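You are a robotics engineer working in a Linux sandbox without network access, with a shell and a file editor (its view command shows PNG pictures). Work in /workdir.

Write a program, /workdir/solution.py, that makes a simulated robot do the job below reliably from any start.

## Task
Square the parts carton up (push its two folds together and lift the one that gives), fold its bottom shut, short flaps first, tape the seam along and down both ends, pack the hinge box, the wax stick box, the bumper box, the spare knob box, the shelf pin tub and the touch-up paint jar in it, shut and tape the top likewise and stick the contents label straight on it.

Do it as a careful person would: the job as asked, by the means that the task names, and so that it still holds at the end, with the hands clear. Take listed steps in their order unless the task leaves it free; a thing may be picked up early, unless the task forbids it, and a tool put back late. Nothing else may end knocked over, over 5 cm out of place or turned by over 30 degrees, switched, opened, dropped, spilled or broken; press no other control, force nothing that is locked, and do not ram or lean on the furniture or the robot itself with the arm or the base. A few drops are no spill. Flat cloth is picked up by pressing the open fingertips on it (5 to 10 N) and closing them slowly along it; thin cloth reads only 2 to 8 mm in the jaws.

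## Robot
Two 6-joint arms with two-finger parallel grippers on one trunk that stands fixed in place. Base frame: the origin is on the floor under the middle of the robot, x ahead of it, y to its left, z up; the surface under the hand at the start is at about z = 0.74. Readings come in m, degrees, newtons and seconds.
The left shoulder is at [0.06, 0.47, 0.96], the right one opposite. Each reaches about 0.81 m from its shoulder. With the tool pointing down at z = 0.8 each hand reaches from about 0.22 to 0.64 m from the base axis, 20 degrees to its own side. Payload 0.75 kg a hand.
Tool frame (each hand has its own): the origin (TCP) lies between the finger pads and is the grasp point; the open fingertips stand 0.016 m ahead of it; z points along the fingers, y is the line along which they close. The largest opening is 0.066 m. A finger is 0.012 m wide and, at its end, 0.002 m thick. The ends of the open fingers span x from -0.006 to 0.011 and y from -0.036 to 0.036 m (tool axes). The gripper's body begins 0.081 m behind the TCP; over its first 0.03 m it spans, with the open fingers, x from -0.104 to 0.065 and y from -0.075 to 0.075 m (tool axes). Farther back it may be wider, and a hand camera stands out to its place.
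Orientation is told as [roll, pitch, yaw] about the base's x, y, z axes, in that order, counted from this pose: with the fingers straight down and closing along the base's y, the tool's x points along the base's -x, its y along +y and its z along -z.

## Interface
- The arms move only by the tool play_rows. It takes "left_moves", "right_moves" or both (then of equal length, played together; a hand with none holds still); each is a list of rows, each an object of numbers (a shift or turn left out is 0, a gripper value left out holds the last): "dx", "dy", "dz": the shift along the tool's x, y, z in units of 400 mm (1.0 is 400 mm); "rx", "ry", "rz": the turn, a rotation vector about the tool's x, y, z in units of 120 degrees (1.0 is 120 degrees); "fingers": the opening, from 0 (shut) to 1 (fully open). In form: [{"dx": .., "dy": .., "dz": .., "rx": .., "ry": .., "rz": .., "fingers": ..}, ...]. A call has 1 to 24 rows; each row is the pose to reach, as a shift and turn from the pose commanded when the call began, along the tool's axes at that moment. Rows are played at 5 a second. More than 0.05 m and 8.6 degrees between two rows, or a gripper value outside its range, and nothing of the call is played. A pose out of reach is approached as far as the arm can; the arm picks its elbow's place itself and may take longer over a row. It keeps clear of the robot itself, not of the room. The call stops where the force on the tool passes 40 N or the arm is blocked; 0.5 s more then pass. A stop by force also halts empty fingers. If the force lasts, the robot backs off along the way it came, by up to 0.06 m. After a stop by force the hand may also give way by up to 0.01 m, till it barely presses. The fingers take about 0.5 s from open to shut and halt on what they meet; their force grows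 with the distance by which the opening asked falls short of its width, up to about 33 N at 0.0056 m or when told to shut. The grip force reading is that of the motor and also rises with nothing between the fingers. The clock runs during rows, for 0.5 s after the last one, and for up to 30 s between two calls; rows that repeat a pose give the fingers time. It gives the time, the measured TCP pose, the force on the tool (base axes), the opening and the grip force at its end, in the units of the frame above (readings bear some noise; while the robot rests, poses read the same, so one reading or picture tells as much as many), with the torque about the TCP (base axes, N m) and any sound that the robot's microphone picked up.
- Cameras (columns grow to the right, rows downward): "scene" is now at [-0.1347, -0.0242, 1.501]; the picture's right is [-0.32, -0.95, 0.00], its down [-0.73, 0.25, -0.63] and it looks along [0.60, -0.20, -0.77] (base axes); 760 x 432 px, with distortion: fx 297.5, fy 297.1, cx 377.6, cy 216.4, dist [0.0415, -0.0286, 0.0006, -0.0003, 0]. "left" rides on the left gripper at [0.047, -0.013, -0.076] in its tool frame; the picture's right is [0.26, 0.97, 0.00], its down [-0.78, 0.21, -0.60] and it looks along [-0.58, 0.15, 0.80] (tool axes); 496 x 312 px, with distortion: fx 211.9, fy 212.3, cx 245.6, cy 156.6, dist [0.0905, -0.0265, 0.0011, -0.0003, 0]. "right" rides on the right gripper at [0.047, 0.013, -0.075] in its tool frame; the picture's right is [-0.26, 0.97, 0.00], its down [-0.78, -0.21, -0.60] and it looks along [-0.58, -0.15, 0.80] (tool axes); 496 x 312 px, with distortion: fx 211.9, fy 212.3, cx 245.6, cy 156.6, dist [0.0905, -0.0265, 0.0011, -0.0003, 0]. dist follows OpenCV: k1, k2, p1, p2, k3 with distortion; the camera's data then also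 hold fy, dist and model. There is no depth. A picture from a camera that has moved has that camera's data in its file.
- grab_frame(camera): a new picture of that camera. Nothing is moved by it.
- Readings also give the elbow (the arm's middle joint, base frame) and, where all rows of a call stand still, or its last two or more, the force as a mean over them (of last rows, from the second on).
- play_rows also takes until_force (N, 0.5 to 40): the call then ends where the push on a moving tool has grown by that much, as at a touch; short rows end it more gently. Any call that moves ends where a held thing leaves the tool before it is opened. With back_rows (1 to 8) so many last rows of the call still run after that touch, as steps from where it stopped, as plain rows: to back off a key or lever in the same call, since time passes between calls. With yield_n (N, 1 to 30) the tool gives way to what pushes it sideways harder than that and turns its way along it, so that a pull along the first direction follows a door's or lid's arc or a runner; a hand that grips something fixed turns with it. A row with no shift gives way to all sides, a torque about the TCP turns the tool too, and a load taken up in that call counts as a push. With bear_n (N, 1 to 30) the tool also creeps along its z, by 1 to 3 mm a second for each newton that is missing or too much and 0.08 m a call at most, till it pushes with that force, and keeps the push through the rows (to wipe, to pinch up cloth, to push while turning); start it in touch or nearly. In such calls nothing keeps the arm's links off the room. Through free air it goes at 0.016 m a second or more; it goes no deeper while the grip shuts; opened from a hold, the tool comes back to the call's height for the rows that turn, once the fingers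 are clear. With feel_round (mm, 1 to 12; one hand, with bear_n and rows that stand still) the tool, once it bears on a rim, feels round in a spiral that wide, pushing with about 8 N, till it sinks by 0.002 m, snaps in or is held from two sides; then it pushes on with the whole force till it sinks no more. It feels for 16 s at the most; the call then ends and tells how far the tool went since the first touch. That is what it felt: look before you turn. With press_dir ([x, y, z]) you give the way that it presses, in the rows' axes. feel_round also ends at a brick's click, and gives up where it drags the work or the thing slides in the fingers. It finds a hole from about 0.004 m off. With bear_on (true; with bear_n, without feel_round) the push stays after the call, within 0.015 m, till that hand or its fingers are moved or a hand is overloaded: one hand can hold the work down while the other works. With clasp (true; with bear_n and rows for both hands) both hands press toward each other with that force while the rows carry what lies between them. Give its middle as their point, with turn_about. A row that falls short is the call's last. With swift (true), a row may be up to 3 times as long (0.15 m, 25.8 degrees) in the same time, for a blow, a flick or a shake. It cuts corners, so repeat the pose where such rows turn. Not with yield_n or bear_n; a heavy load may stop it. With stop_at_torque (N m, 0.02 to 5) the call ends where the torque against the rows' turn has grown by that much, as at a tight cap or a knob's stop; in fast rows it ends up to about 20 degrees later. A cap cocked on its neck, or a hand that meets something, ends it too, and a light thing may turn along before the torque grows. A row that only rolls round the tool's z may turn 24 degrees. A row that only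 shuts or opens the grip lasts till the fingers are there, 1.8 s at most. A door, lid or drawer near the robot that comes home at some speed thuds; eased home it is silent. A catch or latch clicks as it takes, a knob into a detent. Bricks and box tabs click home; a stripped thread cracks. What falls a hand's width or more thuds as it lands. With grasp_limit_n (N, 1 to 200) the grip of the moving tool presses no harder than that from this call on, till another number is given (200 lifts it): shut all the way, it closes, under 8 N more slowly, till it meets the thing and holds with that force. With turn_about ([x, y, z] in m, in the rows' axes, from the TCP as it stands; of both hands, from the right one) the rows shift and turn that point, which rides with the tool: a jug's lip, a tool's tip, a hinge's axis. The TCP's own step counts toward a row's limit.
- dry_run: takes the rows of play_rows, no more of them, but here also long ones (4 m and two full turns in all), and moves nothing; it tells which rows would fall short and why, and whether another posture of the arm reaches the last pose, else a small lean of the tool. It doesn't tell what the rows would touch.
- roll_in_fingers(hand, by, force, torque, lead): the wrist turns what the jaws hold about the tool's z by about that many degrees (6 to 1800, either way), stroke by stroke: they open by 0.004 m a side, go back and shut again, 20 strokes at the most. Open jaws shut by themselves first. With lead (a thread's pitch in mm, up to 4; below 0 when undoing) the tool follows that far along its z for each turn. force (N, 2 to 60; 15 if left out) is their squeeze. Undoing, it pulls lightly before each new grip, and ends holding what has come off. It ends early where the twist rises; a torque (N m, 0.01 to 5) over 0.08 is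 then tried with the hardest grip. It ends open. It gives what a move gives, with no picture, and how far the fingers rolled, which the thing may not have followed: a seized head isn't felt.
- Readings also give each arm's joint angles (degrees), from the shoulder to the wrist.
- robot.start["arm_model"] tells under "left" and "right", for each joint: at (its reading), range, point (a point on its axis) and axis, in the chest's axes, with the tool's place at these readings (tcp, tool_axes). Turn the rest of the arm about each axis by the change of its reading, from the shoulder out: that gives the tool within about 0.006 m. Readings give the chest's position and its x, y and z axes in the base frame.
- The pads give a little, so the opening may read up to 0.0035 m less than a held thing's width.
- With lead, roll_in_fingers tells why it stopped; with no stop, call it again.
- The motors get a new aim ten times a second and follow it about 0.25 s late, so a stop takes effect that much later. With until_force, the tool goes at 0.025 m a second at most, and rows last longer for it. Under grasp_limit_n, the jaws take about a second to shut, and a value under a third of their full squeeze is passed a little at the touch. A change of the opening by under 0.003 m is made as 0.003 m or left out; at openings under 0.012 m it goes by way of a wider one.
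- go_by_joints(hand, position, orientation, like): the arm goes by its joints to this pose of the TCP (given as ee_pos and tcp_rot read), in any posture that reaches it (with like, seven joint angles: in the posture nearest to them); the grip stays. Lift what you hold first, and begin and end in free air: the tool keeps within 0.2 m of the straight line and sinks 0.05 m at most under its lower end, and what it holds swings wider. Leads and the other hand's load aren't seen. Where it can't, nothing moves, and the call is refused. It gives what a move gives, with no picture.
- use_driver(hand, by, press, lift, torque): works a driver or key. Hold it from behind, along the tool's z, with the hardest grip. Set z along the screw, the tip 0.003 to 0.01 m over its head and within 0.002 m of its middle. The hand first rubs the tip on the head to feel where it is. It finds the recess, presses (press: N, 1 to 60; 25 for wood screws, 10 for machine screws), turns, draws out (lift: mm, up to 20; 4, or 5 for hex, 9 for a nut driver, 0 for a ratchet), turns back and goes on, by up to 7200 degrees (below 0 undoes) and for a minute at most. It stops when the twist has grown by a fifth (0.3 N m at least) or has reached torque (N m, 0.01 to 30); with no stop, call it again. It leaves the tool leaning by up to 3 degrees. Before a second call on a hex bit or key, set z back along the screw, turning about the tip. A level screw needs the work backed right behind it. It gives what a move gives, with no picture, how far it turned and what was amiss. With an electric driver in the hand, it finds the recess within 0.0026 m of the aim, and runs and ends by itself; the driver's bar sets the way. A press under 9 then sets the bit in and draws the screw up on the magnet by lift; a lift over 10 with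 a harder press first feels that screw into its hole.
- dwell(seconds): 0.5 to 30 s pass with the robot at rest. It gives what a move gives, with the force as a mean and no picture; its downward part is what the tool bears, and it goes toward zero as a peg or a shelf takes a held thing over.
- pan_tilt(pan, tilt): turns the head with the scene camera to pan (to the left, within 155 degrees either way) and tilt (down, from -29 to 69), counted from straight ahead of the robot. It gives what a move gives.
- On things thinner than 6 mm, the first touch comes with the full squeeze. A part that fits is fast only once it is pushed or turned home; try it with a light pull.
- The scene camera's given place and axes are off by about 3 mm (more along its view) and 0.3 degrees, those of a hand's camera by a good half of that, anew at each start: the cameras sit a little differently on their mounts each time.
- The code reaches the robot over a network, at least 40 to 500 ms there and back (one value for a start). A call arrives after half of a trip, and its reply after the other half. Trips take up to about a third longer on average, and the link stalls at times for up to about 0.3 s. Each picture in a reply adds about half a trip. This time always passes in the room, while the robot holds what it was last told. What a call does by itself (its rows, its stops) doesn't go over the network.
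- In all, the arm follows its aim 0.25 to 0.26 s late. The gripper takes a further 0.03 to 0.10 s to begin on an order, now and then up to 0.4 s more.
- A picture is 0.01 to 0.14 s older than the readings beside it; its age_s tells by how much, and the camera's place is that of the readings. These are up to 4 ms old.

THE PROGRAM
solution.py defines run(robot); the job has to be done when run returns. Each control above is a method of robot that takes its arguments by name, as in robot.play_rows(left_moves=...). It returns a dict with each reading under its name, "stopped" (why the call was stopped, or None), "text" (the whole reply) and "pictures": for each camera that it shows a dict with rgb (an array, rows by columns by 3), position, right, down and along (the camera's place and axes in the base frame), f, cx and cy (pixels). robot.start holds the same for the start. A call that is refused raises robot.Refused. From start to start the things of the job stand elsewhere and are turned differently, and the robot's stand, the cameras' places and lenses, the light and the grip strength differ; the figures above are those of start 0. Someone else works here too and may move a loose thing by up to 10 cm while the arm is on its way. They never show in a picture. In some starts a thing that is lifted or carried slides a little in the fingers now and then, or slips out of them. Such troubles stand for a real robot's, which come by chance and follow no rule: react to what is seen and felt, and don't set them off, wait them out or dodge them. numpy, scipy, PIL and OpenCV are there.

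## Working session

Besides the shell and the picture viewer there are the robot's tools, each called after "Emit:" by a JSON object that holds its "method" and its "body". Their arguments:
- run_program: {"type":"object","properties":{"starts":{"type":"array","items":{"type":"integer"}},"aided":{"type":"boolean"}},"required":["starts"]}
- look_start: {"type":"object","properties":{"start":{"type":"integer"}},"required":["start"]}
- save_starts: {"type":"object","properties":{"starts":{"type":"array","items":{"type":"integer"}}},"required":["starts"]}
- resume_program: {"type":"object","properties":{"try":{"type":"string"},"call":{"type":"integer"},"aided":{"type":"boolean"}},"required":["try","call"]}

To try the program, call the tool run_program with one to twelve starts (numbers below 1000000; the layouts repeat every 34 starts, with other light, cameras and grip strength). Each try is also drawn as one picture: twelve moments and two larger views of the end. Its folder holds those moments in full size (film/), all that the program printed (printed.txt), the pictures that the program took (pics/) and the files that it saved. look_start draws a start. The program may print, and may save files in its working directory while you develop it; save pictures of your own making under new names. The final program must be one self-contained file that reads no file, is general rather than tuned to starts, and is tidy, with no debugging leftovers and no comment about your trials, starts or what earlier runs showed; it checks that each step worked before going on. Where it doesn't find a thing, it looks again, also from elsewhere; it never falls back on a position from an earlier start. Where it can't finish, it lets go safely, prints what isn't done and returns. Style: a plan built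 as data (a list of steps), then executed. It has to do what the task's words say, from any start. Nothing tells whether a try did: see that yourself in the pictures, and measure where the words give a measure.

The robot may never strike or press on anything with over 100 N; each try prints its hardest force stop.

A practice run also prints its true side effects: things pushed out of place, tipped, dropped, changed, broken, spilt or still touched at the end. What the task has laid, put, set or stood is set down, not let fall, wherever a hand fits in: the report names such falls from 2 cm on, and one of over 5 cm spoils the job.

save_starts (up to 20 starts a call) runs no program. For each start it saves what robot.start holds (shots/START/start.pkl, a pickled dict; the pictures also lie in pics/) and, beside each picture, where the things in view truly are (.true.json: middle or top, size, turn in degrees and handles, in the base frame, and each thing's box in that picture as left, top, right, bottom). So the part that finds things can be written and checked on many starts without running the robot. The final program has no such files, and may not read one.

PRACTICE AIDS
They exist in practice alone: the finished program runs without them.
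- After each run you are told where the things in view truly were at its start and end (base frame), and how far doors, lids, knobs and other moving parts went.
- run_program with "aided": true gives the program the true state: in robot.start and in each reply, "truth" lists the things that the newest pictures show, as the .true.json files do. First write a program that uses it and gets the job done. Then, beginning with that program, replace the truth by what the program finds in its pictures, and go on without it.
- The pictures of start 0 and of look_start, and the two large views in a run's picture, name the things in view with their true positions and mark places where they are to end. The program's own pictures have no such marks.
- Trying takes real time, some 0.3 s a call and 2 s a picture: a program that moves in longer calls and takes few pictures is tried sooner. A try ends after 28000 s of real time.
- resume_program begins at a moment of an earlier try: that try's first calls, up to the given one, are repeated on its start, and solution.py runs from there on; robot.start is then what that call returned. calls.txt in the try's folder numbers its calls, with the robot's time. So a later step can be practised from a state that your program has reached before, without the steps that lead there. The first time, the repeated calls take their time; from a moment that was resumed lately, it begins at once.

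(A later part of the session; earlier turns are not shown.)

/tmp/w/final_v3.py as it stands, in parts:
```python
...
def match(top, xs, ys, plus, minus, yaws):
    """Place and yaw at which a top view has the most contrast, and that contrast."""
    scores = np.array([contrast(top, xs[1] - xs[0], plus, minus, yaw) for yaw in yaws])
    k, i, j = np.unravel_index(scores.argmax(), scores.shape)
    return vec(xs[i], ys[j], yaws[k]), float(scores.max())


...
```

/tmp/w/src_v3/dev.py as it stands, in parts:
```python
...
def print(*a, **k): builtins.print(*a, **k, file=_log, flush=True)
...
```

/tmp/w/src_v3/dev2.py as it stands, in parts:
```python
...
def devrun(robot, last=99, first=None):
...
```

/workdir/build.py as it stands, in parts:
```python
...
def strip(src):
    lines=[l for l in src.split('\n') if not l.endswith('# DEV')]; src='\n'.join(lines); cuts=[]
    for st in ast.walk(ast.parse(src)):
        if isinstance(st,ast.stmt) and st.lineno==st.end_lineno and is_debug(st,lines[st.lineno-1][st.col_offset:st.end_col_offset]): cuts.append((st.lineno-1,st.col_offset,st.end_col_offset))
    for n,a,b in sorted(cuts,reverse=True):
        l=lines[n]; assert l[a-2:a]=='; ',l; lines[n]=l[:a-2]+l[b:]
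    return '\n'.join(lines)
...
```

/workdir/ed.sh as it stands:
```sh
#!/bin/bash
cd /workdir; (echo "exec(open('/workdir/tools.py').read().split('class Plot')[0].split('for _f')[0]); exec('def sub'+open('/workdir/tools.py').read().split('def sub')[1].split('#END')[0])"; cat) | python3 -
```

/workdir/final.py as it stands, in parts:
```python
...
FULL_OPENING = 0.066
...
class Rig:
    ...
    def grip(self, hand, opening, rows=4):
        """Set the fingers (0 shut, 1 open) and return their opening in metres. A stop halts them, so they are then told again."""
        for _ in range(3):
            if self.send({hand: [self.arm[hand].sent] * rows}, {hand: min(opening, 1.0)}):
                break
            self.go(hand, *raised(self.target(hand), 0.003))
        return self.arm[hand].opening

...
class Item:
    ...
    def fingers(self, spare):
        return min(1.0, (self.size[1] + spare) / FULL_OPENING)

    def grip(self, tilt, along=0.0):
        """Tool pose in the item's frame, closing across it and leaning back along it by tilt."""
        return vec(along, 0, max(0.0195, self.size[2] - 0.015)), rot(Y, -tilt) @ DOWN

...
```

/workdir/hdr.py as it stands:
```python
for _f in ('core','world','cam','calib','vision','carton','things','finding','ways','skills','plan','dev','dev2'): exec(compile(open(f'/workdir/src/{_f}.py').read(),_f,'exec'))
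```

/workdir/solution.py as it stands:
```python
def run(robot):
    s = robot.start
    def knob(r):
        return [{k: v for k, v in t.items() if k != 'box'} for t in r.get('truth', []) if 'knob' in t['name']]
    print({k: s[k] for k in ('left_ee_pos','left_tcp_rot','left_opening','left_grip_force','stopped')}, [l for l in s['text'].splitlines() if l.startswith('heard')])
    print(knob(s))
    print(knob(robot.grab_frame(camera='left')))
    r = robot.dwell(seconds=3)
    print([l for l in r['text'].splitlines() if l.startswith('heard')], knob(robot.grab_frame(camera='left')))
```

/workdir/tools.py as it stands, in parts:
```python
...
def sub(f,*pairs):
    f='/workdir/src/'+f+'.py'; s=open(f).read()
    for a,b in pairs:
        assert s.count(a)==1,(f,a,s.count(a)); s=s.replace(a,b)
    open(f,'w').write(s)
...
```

View /tmp/w/m.png

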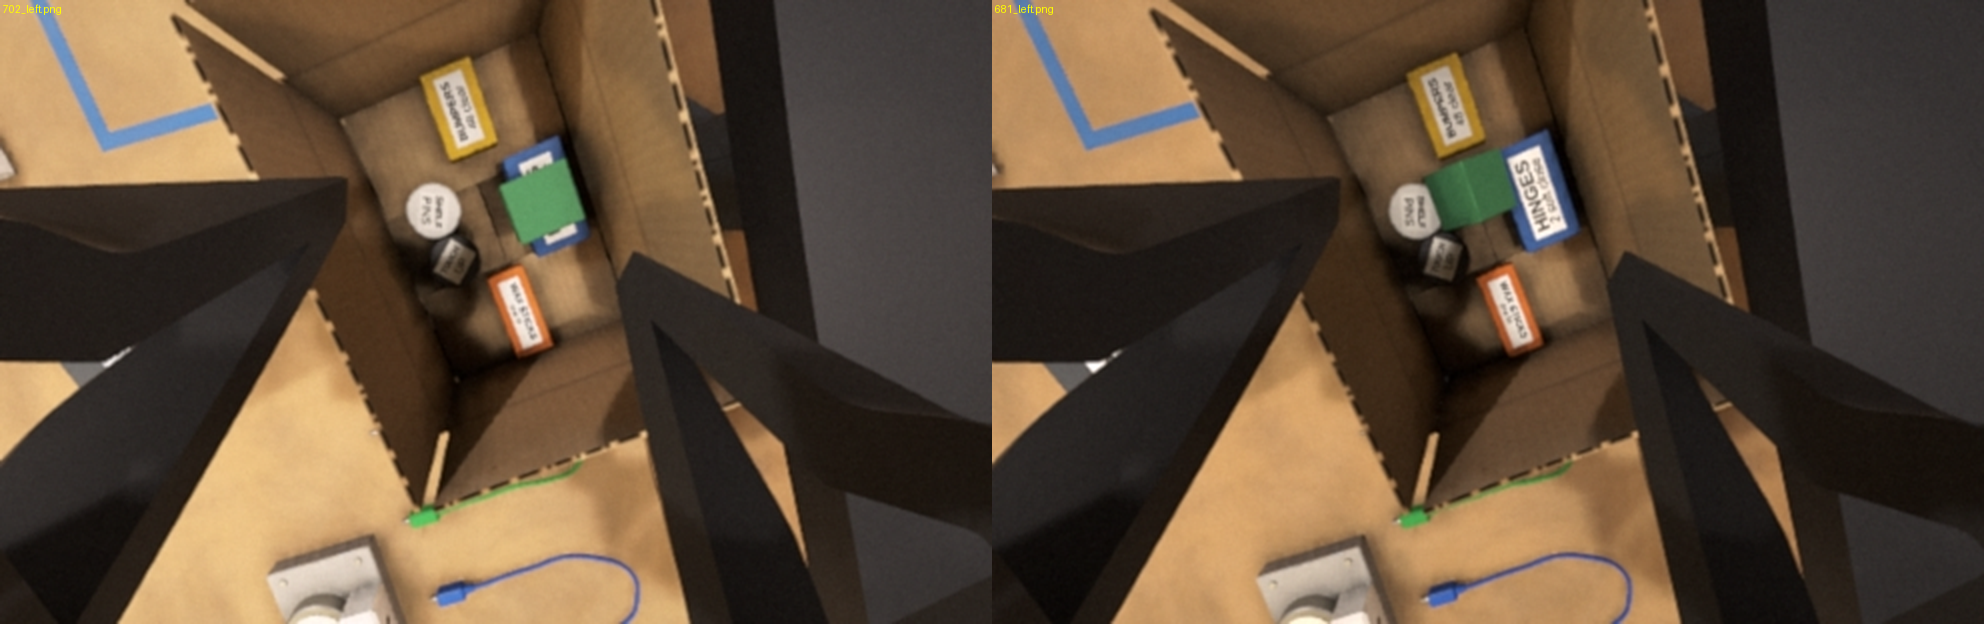

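```bash
cd /workdir && cp /tmp/w/final_v3.py solution.py; python3 - <<'E'
import glob,re,collections
W=collections.defaultdict(list); slips=collections.Counter(); left=[]
for f in sorted(glob.glob('runs/*/log.txt')):
    n=int(f.split('/')[1].split('_')[0])
    if n<85: continue
    name=None; step=None
    for l in open(f):
        m=re.match(r'\s+there (.*) (True|False)',l)
        if m: name=m.group(1)
        m=re.match(r'\s+width (\S+)',l)
        if m and float(m.group(1))>0.01: W[name].append(float(m.group(1)))
        if l.startswith(('=','STEP','--')): step=l.strip()[:50]
        if 'slipped out' in l: slips[(re.sub(r'[\d.=]+','',step or ''),name)]+=1
        if 'held thing left' in l: left.append((f.split('/')[1],step,name))
        if l.startswith('Looking into'): print(f,l.strip())
import numpy as np
for k,v in W.items(): print(k,len(v),np.percentile(v,[0,2,10,50,90,98,100]).round(4))
for k,v in slips.items(): print(v,k)
for x in left: print(x)
E
```

```text
None 1494 [0.0217 0.0308 0.0309 0.0385 0.0436 0.0452 0.0486]
hinge box 78 [0.0432 0.0433 0.0434 0.0435 0.0436 0.0453 0.0479]
bumper box 76 [0.038  0.038  0.038  0.0382 0.0385 0.0407 0.0411]
shelf pin tub 83 [0.038  0.0381 0.0382 0.0384 0.0388 0.0389 0.0407]
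wax stick box 83 [0.0307 0.0307 0.0307 0.0308 0.031  0.0311 0.0312]
spare knob box 79 [0.0408 0.0409 0.041  0.0449 0.0452 0.0454 0.0488]
touch-up paint jar 81 [0.038  0.0381 0.0382 0.0384 0.0386 0.0388 0.0388]
4 ('  tape the bottom t real ', None)
2 ('  pack the spare knob box t real ', None)
4 ('  pack the hinge box t real ', None)
2 ('  tape the top t real ', None)
6 ('  set the items aside t real ', None)
1 ('  pack the wax stick box t real ', None)
1 (' tape the bottom', None)
1 ('  tape the top t real ', 'spare knob box')
2 ('  set the items aside t real ', 'spare knob box')
3 ('  pack the hinge box t real ', 'hinge box')
2 ('  set the items aside t real ', 'hinge box')
1 ('  pack the spare knob box t real ', 'spare knob box')
('087_start1', '== 11 tape the bottom t=1059 real 981', None)
('087_start14', '== 18 pack the spare knob box t=1387 real 1193', None)
('087_start8', '== 15 pack the hinge box t=1146 real 1012', None)
('088_start37', '== 11 tape the bottom t=627 real 626', None)
('088_start45', '== 6 set the items aside t=249 real 285', None)
('089_start34', '== 21 tape the top t=1434 real 1409', None)
('089_start39', '== 7 set the items aside t=342 real 329', None)
('089_start39', '== 16 pack the hinge box t=1083 real 1077', None)
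('089_start48', '== 16 pack the hinge box t=1158 real 1207', None)
('091_start68', '== 2 set the items aside t=132 real 145', None)
('091_start85', '== 5 set the items aside t=288 real 253', None)
('092_start115', '== 14 pack the wax stick box t=815 real 677', None)
('093_start136', '== 2 set the items aside t=136 real 173', None)
('093_start138', '== 16 pack the hinge box t=1051 real 905', None)
('093_start139', '== 11 tape the bottom t=643 real 596', None)
('099_start121', '== tape the bottom', None)
('100_start173', '== 2 set the items aside t=137 real 154', None)
('100_start174', '== 19 pack the spare knob box t=1465 real 1265', None)
('102_start58', '== 21 tape the top t=1515 real 1579', 'spare knob box')
('104_start154', '== 6 set the items aside t=327 real 442', 'spare knob box')
('104_start154', '== 16 pack the hinge box t=1058 real 1053', 'hinge box')
('104_start174', '== 2 set the items aside t=140 real 196', 'hinge box')
('104_start174', '== 7 set the items aside t=412 real 550', 'spare knob box')
('104_start174', '== 16 pack the hinge box t=1186 real 1174', 'hinge box')
('104_start64', '== 19 pack the spare knob box t=1357 real 1248', 'spare knob box')
('110_start310', '== 2 set the items aside t=129 real 108', 'hinge box')
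('110_start310', '== 16 pack the hinge box t=1074 real 996', 'hinge box')
```

```bash
cd /workdir; grep -n "def find_item" -A48 src/finding.py
```

```text
45:def find_item(name, view, low, high, blocks):
46-    """The likeliest place of an item between two corners of the bench, clear of the blocks, and how sure that is."""
47-    sample = Item(name, np.zeros(3), 0)
48-    xs, ys = grid(low, high, 0.003)
49-    own, white = (view.top_view(view.tint(tint), xs, ys, TABLE + sample.size[2]) for tint in (sample.tint, "white"))
50-    label, rim, around = (ring(0, size[0] / 2) if sample.round else border(size)
51-                          for size in (0.35 * sample.size[:2], sample.size[:2] - 0.006, sample.size[:2] + 0.018))
52-    yaws = range(0, 1 if sample.round else 180, 12)
53-    scores = np.array([contrast(own, 0.003, rim, around, yaw) + 0.5 * contrast(white, 0.003, label, around if name == TUB else rim, yaw)
54-                       for yaw in yaws])
55-
56-    def is_free(item):
57-        return distances(item.blocks()[0][0][None], stacked(blocks))[0] > 0.012 and view.sees(item.points(), blocks).mean() > 0.2
58-
59-    options = [(0.0, sample)]
60-    guesses = [Item(name, vec(xs[i], ys[j], TABLE), yaws[scores[:, i, j].argmax()]) for i, j in peaks(scores.max(0), 40, 5)]
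61-    for guess in sorted(filter(is_free, guesses), key=lambda guess: -likeness(guess, view))[:5]:
62-        for step in (0.006, 0.004):
63-            guess = max((Item(name, guess.foot + vec(dx, dy, 0), guess.yaw + turn) for turn in (0, -6, 6)[:len(yaws)]
64-                         for dx in (0, -step, step) for dy in (0, -step, step)), key=lambda item: likeness(item, view))
65-        if likeness(guess, view) > max(0.2, 0.8 * options[-1][0]):
66-            for shape in [guess] if guess.round or likeness(guess, view) > 0.6 else [guess, guess.on_its_side()]:
67-                fitted, share = fit_item(shape, [view], blocks)
68-                if is_free(fitted):
69-                    options = sorted(options + [(share * likeness(fitted, view), fitted)], key=lambda option: option[0])
70-    return options[-1][::-1]
71-
72-
73-def level_shape(points):
74-    """The function that places points by x, y and yaw."""
75-    return lambda x: vec(x[0], x[1], 0) + points @ about_z(np.radians(x[2])).T
76-
77-
78-LEVEL_SPREAD = vec(0.02, 0.02, 10)
79-
80-
81-def find_label(view, low, high, level=LABEL_LEVEL, yaw=0.0):
82-    """Of the places that look most like the label, the one where its edges fit best: the instruction card is white too."""
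83-    xs, ys = grid(low, high, 0.003)
84-    top, yaws = view.top_view(view.tint("white"), xs, ys, level), yaw + np.arange(-44, 45, 4)
85-    scores = np.array([contrast(top, 0.003, border(LABEL - 0.01), border(LABEL + 0.016), turn) for turn in yaws])
86-    guesses = [(Feeder((xs[i], ys[j]), yaws[scores[:, i, j].argmax()], level), float(scores[:, i, j].max()))
87-               for i, j in peaks(scores.max(0), 8, 15) or [(0, 0)]]
88-    return max(guesses, key=lambda guess: guess[1] * fit_label(guess[0], [view])[1] ** 2)
89-
90-
91-def fit_label(feeder, views):
92-    def sheet(x):
93-        """A bright label looks a little larger than it is."""
```

```bash
cd /workdir && for r in 088_start45 089_start39 091_start68 091_start85 093_start136 100_start173 092_start115; do echo "--- $r"; grep -n -B14 "slipped out" runs/$r/log.txt | grep -E "width|slipped|box|tub|jar" | cut -c1-150 | tail -5; done; cat runs/111_start406/printed.txt; grep -h "slipped" runs/10[13]_*/printed.txt | sort | uniq -c
```

```text
--- 088_start45
51-#142 see touch-up paint jar [-0.  0.] 0 [0.94 0.95]
55-#147 see spare knob box [-1.  1.] 3 [0.47 0.87]
57-#151 see spare knob box [-1.  1.] -0 [0.62 0.92]
59-  width 0.0409
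61:Trouble: something slipped out of the left hand
--- 089_start39
283-== 16 pack the hinge box t=1083 real 1077
285-#509 see hinge box [ 3. -0.] 0 [0.85 0.98]
287-  there hinge box 0.96
288-  width 0.0437
290:Trouble: something slipped out of the left hand
--- 091_start68
11-#67 see touch-up paint jar [-1. -1.] 0 [ 0.95 -1.  ]
17-#77 see hinge box [-1. -2.] 1 [0.83 0.98]
19-  there hinge box 0.96
20-  width 0.0435
22:Trouble: something slipped out of the left hand
--- 091_start85
65-  width 0.031
67-#172 see wax stick box [2. 0.] 0 [0.8  0.96]
69-  there wax stick box 0.98
70-  width 0.031
72:Trouble: something slipped out of the left hand
--- 093_start136
11-#67 see touch-up paint jar [-2. -1.] 0 [ 0.93 -1.  ]
17-#76 see hinge box [-1. -0.] 1 [0.9  0.99]
19-  there hinge box 0.97
20-  width 0.0436
22:Trouble: something slipped out of the left hand
--- 100_start173
11-#67 see touch-up paint jar [-0. -1.] 0 [ 0.87 -1.  ]
17-#77 see hinge box [-1. -1.] 0 [0.68 0.99]
19-  there hinge box 0.98
20-  width 0.0433
22:Trouble: something slipped out of the left hand
--- 092_start115
230-== 14 pack the wax stick box t=815 real 677
232-#447 see wax stick box [-0. -3.] 0 [0.91 0.97]
234-  there wax stick box 0.98
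235-  width 0.0309
238:Trouble: something slipped out of the left hand
Trouble: something slipped out of the left hand
The carton is packed, taped and labelled.
      6 Trouble: something slipped out of the left hand
      1 Trouble: something slipped out of the right hand
```

```bash
cd /workdir && for r in 089_start39 089_start48 093_start138 104_start154 104_start174 110_start310 104_start64 100_start174 092_start115 087_start8 087_start14; do echo "--- $r"; grep -n -B5 -A9 "slipped out" runs/$r/log.txt | grep -E "pick l|>>|see (hinge|spare|wax)" | cut -c1-170 | tail -6; done
```

```text
--- 089_start39
286-#512 pick l p[0.338 0.498 0.764] e[-0.  0. -1.] dq[ 0.   0.2 -0.   0.1 -0.  -0.1] F[-2.  0. -0.] o0.0659
289-   >> 515 ['stopped in row 5 (left hand): the held thing left the tool; the commanded pose is now the measured one']
291-#521 see hinge box [ 3. -1.] 4 [0.75 0.94]
292-#521 see spare knob box [5. 2.] -81 [0.7  0.88]
297-#528 see hinge box [ 3. -0.] 0 [0.77 0.95]
298-#532 pick l p[0.339 0.499 0.766] e[-1. -0.  1.] dq[-0.  -0.4  0.3  0.1 -0.2 -0.4] F[-3.  0. -2.] o0.0659
--- 089_start48
338-#632 pick l p[0.396 0.405 0.765] e[-0. -0.  0.] dq[-0.1  0.  -0.1  0.2  0.2 -0.4] F[-2.  1. -1.] o0.066
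342-   >> 637 ['heard: thud', 'stopped in row 11 (left hand): the held thing left the tool; the commanded pose is now the measured one']
344-#643 see hinge box [1. 3.] -3 [0.79 0.  ]
345-#643 see spare knob box [0. 2.] -12 [0.75 0.8 ]
350-#650 see hinge box [-1.  0.] 0 [0.97 0.97]
351-#654 pick l p[0.431 0.207 0.765] e[1. 0. 0.] dq[-0.  -0.   0.   0.4 -0.1 -0.1] F[2. 1. 1.] o0.066
--- 093_start138
275-#551 pick l p[0.29  0.451 0.765] e[-2.  0. -0.] dq[ 0.1  0.   0.1 -0.4  0.2  0.3] F[-3.  0. -2.] o0.066
278-   >> 554 ['stopped in row 5 (left hand): the held thing left the tool; the commanded pose is now the measured one']
280-#560 see hinge box [-1. -0.] 1 [0.92 0.93]
281-#560 see spare knob box [2. 2.] 15 [0.78 0.86]
287-#567 see hinge box [-3. -0.] 0 [0.81 0.96]
288-#572 pick l p[0.284 0.451 0.764] e[-1.  0. -1.] dq[ 0.2  0.1  0.1 -0.6 -0.   0.7] F[ 0. -0. -3.] o0.066
--- 104_start154
282-#575 pick l p[0.288 0.402 0.765] e[-2.  1. -0.] dq[ 0.2 -0.   0.3 -0.1  0.1  0.1] F[-5.  1.  1.] o0.0661
285-   >> 578 ['stopped in row 5 (left hand): the held thing left the tool; the commanded pose is now the measured one']
287-#585 see hinge box [-1. -1.] 1 [0.94 0.94]
288-#585 see spare knob box [1. 2.] -85 [0.76 0.8 ]
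293-#593 see hinge box [-2.  0.] -0 [0.79 0.98]
294-#595 pick l p[0.289 0.403 0.765] e[-1.  1.  0.] dq[ 0.2 -0.1  0.1 -0.   0.1  0.5] F[0. 1. 0.] o0.0661
--- 104_start174
296-#574 pick l p[0.339 0.451 0.765] e[-1.  0. -0.] dq[ 0.  -0.   0.1 -0.   0.1 -0.1] F[ 1. -1. -0.] o0.066
299-   >> 577 ['stopped in row 5 (left hand): the held thing left the tool; the commanded pose is now the measured one']
301-#583 see hinge box [ 1. -1.] 1 [0.86 0.94]
302-#583 see spare knob box [4. 3.] -72 [0.72 0.87]
307-#590 see hinge box [-2. -0.] -0 [0.8  0.98]
308-#593 pick l p[0.338 0.452 0.765] e[-0.  1. -0.] dq[ 0.2  0.  -0.1 -0.2  0.1  0.3] F[-1.  0. -0.] o0.066
--- 110_start310
285-#559 pick l p[0.336 0.449 0.764] e[ 0. -1. -1.] dq[-0.2  0.3  0.   0.4 -0.5 -0.4] F[ 2. -0. -1.] o0.0661
289-   >> 564 ['stopped in row 7 (left hand): the held thing left the tool; the commanded pose is now the measured one']
291-#570 see hinge box [ 3. -1.] 2 [0.78 0.  ]
292-#570 see spare knob box [ 3. -3.] 87 [0.75 0.87]
297-#577 see hinge box [-0. -3.] 1 [0.73 0.99]
298-#579 pick l p[0.414 0.368 0.766] e[ 2. -1.  1.] dq[ 0.  -0.  -0.3 -0.8 -0.1  0.9] F[ 4. -1. -1.] o0.0661
--- 104_start64
308-#620 pick l p[0.399 0.544 0.764] e[-2. -1. -1.] dq[-0.  -0.   0.2 -0.3  0.   0.2] F[-5. -1. -1.] o0.0619
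312-   >> 625 ['stopped in row 7 (left hand): the held thing left the tool; the commanded pose is now the measured one']
314-#631 see spare knob box [4. 1.] 86 [0.86 0.  ]
317-#637 see spare knob box [ 1. -0.] 0 [0.72 0.96]
318-#640 pick l p[0.456 0.453 0.766] e[ 1. -0.  1.] dq[ 0.1 -0.  -0.2 -0.5  0.   0.5] F[-7. -0. -1.] o0.0619
--- 100_start174
361-#691 pick l p[0.46  0.451 0.766] e[0. 0. 1.] dq[ 0.2 -0.1  0.  -0.9 -0.1  1.3] F[-5.  1.  0.] o0.062
365-   >> 696 ['stopped in row 5 (left hand): the held thing left the tool; the commanded pose is now the measured one']
367-#702 see spare knob box [3. 3.] 81 [0.82 0.  ]
370-#710 see spare knob box [-1.  1.] 0 [0.77 0.84]
371-#712 pick l p[0.508 0.358 0.766] e[ 0. -0.  1.] dq[-0.1 -0.  -0.1  0.6  0.2 -0.5] F[-8.  1.  1.] o0.0618
--- 092_start115
233-#450 pick l p[0.435 0.314 0.761] e[ 0. -1.  1.] dq[-0.  -0.1 -0.1 -0.4  0.1  0.3] F[-4.  1.  0.] o0.052
237-   >> 455 ['stopped in row 6 (left hand): the held thing left the tool; the commanded pose is now the measured one']
239-#461 see hinge box [3. 0.] 4 [0.91 0.95]
240-#461 see wax stick box [ 2. -3.] -2 [0.49 0.  ]
242-#461 see spare knob box [ 4. -3.] -1 [0.63 0.82]
247-#468 see wax stick box [-0. -3.] -1 [0.89 0.88]
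--- 087_start8
257-#517 pick l p[0.344 0.315 0.763] e[ 2.  1. -2.] dq[ 0.3  0.4 -0.2 -0.1 -0.4  0.3] F[ 4. -2. -1.] o0.066
260-   >> 521 ['heard: thud', 'stopped in row 8 (left hand): the held thing left the tool; the commanded pose is now the measured one']
262-#527 see hinge box [ 3. -0.] 4 [0.91 0.  ]
263-#527 see spare knob box [4. 2.] -9 [0.72 0.9 ]
268-#534 see hinge box [ 1. -1.] -0 [0.78 0.99]
269-#537 pick l p[0.386 0.207 0.765] e[ 0. -0.  0.] dq[ 0.  -0.1  0.  -0.2 -0.1  0.3] F[-0.  0.  1.] o0.0653
--- 087_start14
364-#691 see spare knob box [1. 1.] -0 [0.54 0.95]
365-#694 pick l p[0.341 0.687 0.766] e[1. 2. 1.] dq[-0.  -0.1 -0.3  0.5  0.1 -0.8] F[ 1.  2. -0.] o0.0616
367-   >> 696 ['stopped in row 5 (left hand): the held thing left the tool; the commanded pose is now the measured one']
369-#702 see spare knob box [2. 3.] 80 [0.68 0.84]
372-#708 see spare knob box [0. 1.] -0 [0.62 0.96]
373-#710 pick l p[0.339 0.685 0.766] e[0. 0. 1.] dq[-0.1 -0.2  0.1  0.1 -0.2 -0. ] F[ 2.  2. -0.] o0.0617
```

```bash
cd /workdir && ./ed.sh <<'E'
sub('skills',("""        self.grip(L, item.fingers(0.01))
""","""        self.grip(L, max(item.fingers(0.01), (self.arm[L].opening + 0.011) / FULL_OPENING))
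"""))
E
cat hdr.py - > solution.py <<'E'
def run(robot): devrun(robot)
E
python3 lint.py; (T=400 timeout 500 python3 mock.py 170 997.1 > /tmp/w/mock.txt 2>&1; grep -E "Trouble|CRASH|Error" /tmp/w/mock.txt log.txt 2>/dev/null | head; tail -5 /tmp/w/mock.txt); python3 build.py; diff /tmp/w/final_v3.py final.py
```

```text
no attribute sum return errors(x), {camera: sum(g.sum() > 12 for g, shot in zip(good, shots) if s
lint done
   !! call 681 gap 148 margin 3
   !! call 684 gap 148 margin 3
   !! call 686 gap 144 margin 3
   !! call 752 gap 131 margin 3
mock ok
look 4 shape to the pictures. PLAN, at the end, lists the steps; each one looks before it acts and checks what it has done.
look 1994         """Pick an item up; choose(item) gives the item as it is to be gripped, and the grip.
2805 lines 136051 bytes
2609c2609
<         self.grip(L, item.fingers(0.01))
---
>         self.grip(L, max(item.fingers(0.01), (self.arm[L].opening + 0.011) / FULL_OPENING))
```

```bash
cd /workdir && cp final.py solution.py && cp final.py /tmp/w/final_v4.py && rm -rf /tmp/w/src_v4 && cp -r src /tmp/w/src_v4 && python3 -c "import solution; print(len(solution.PLAN))"
```

```text
25
```

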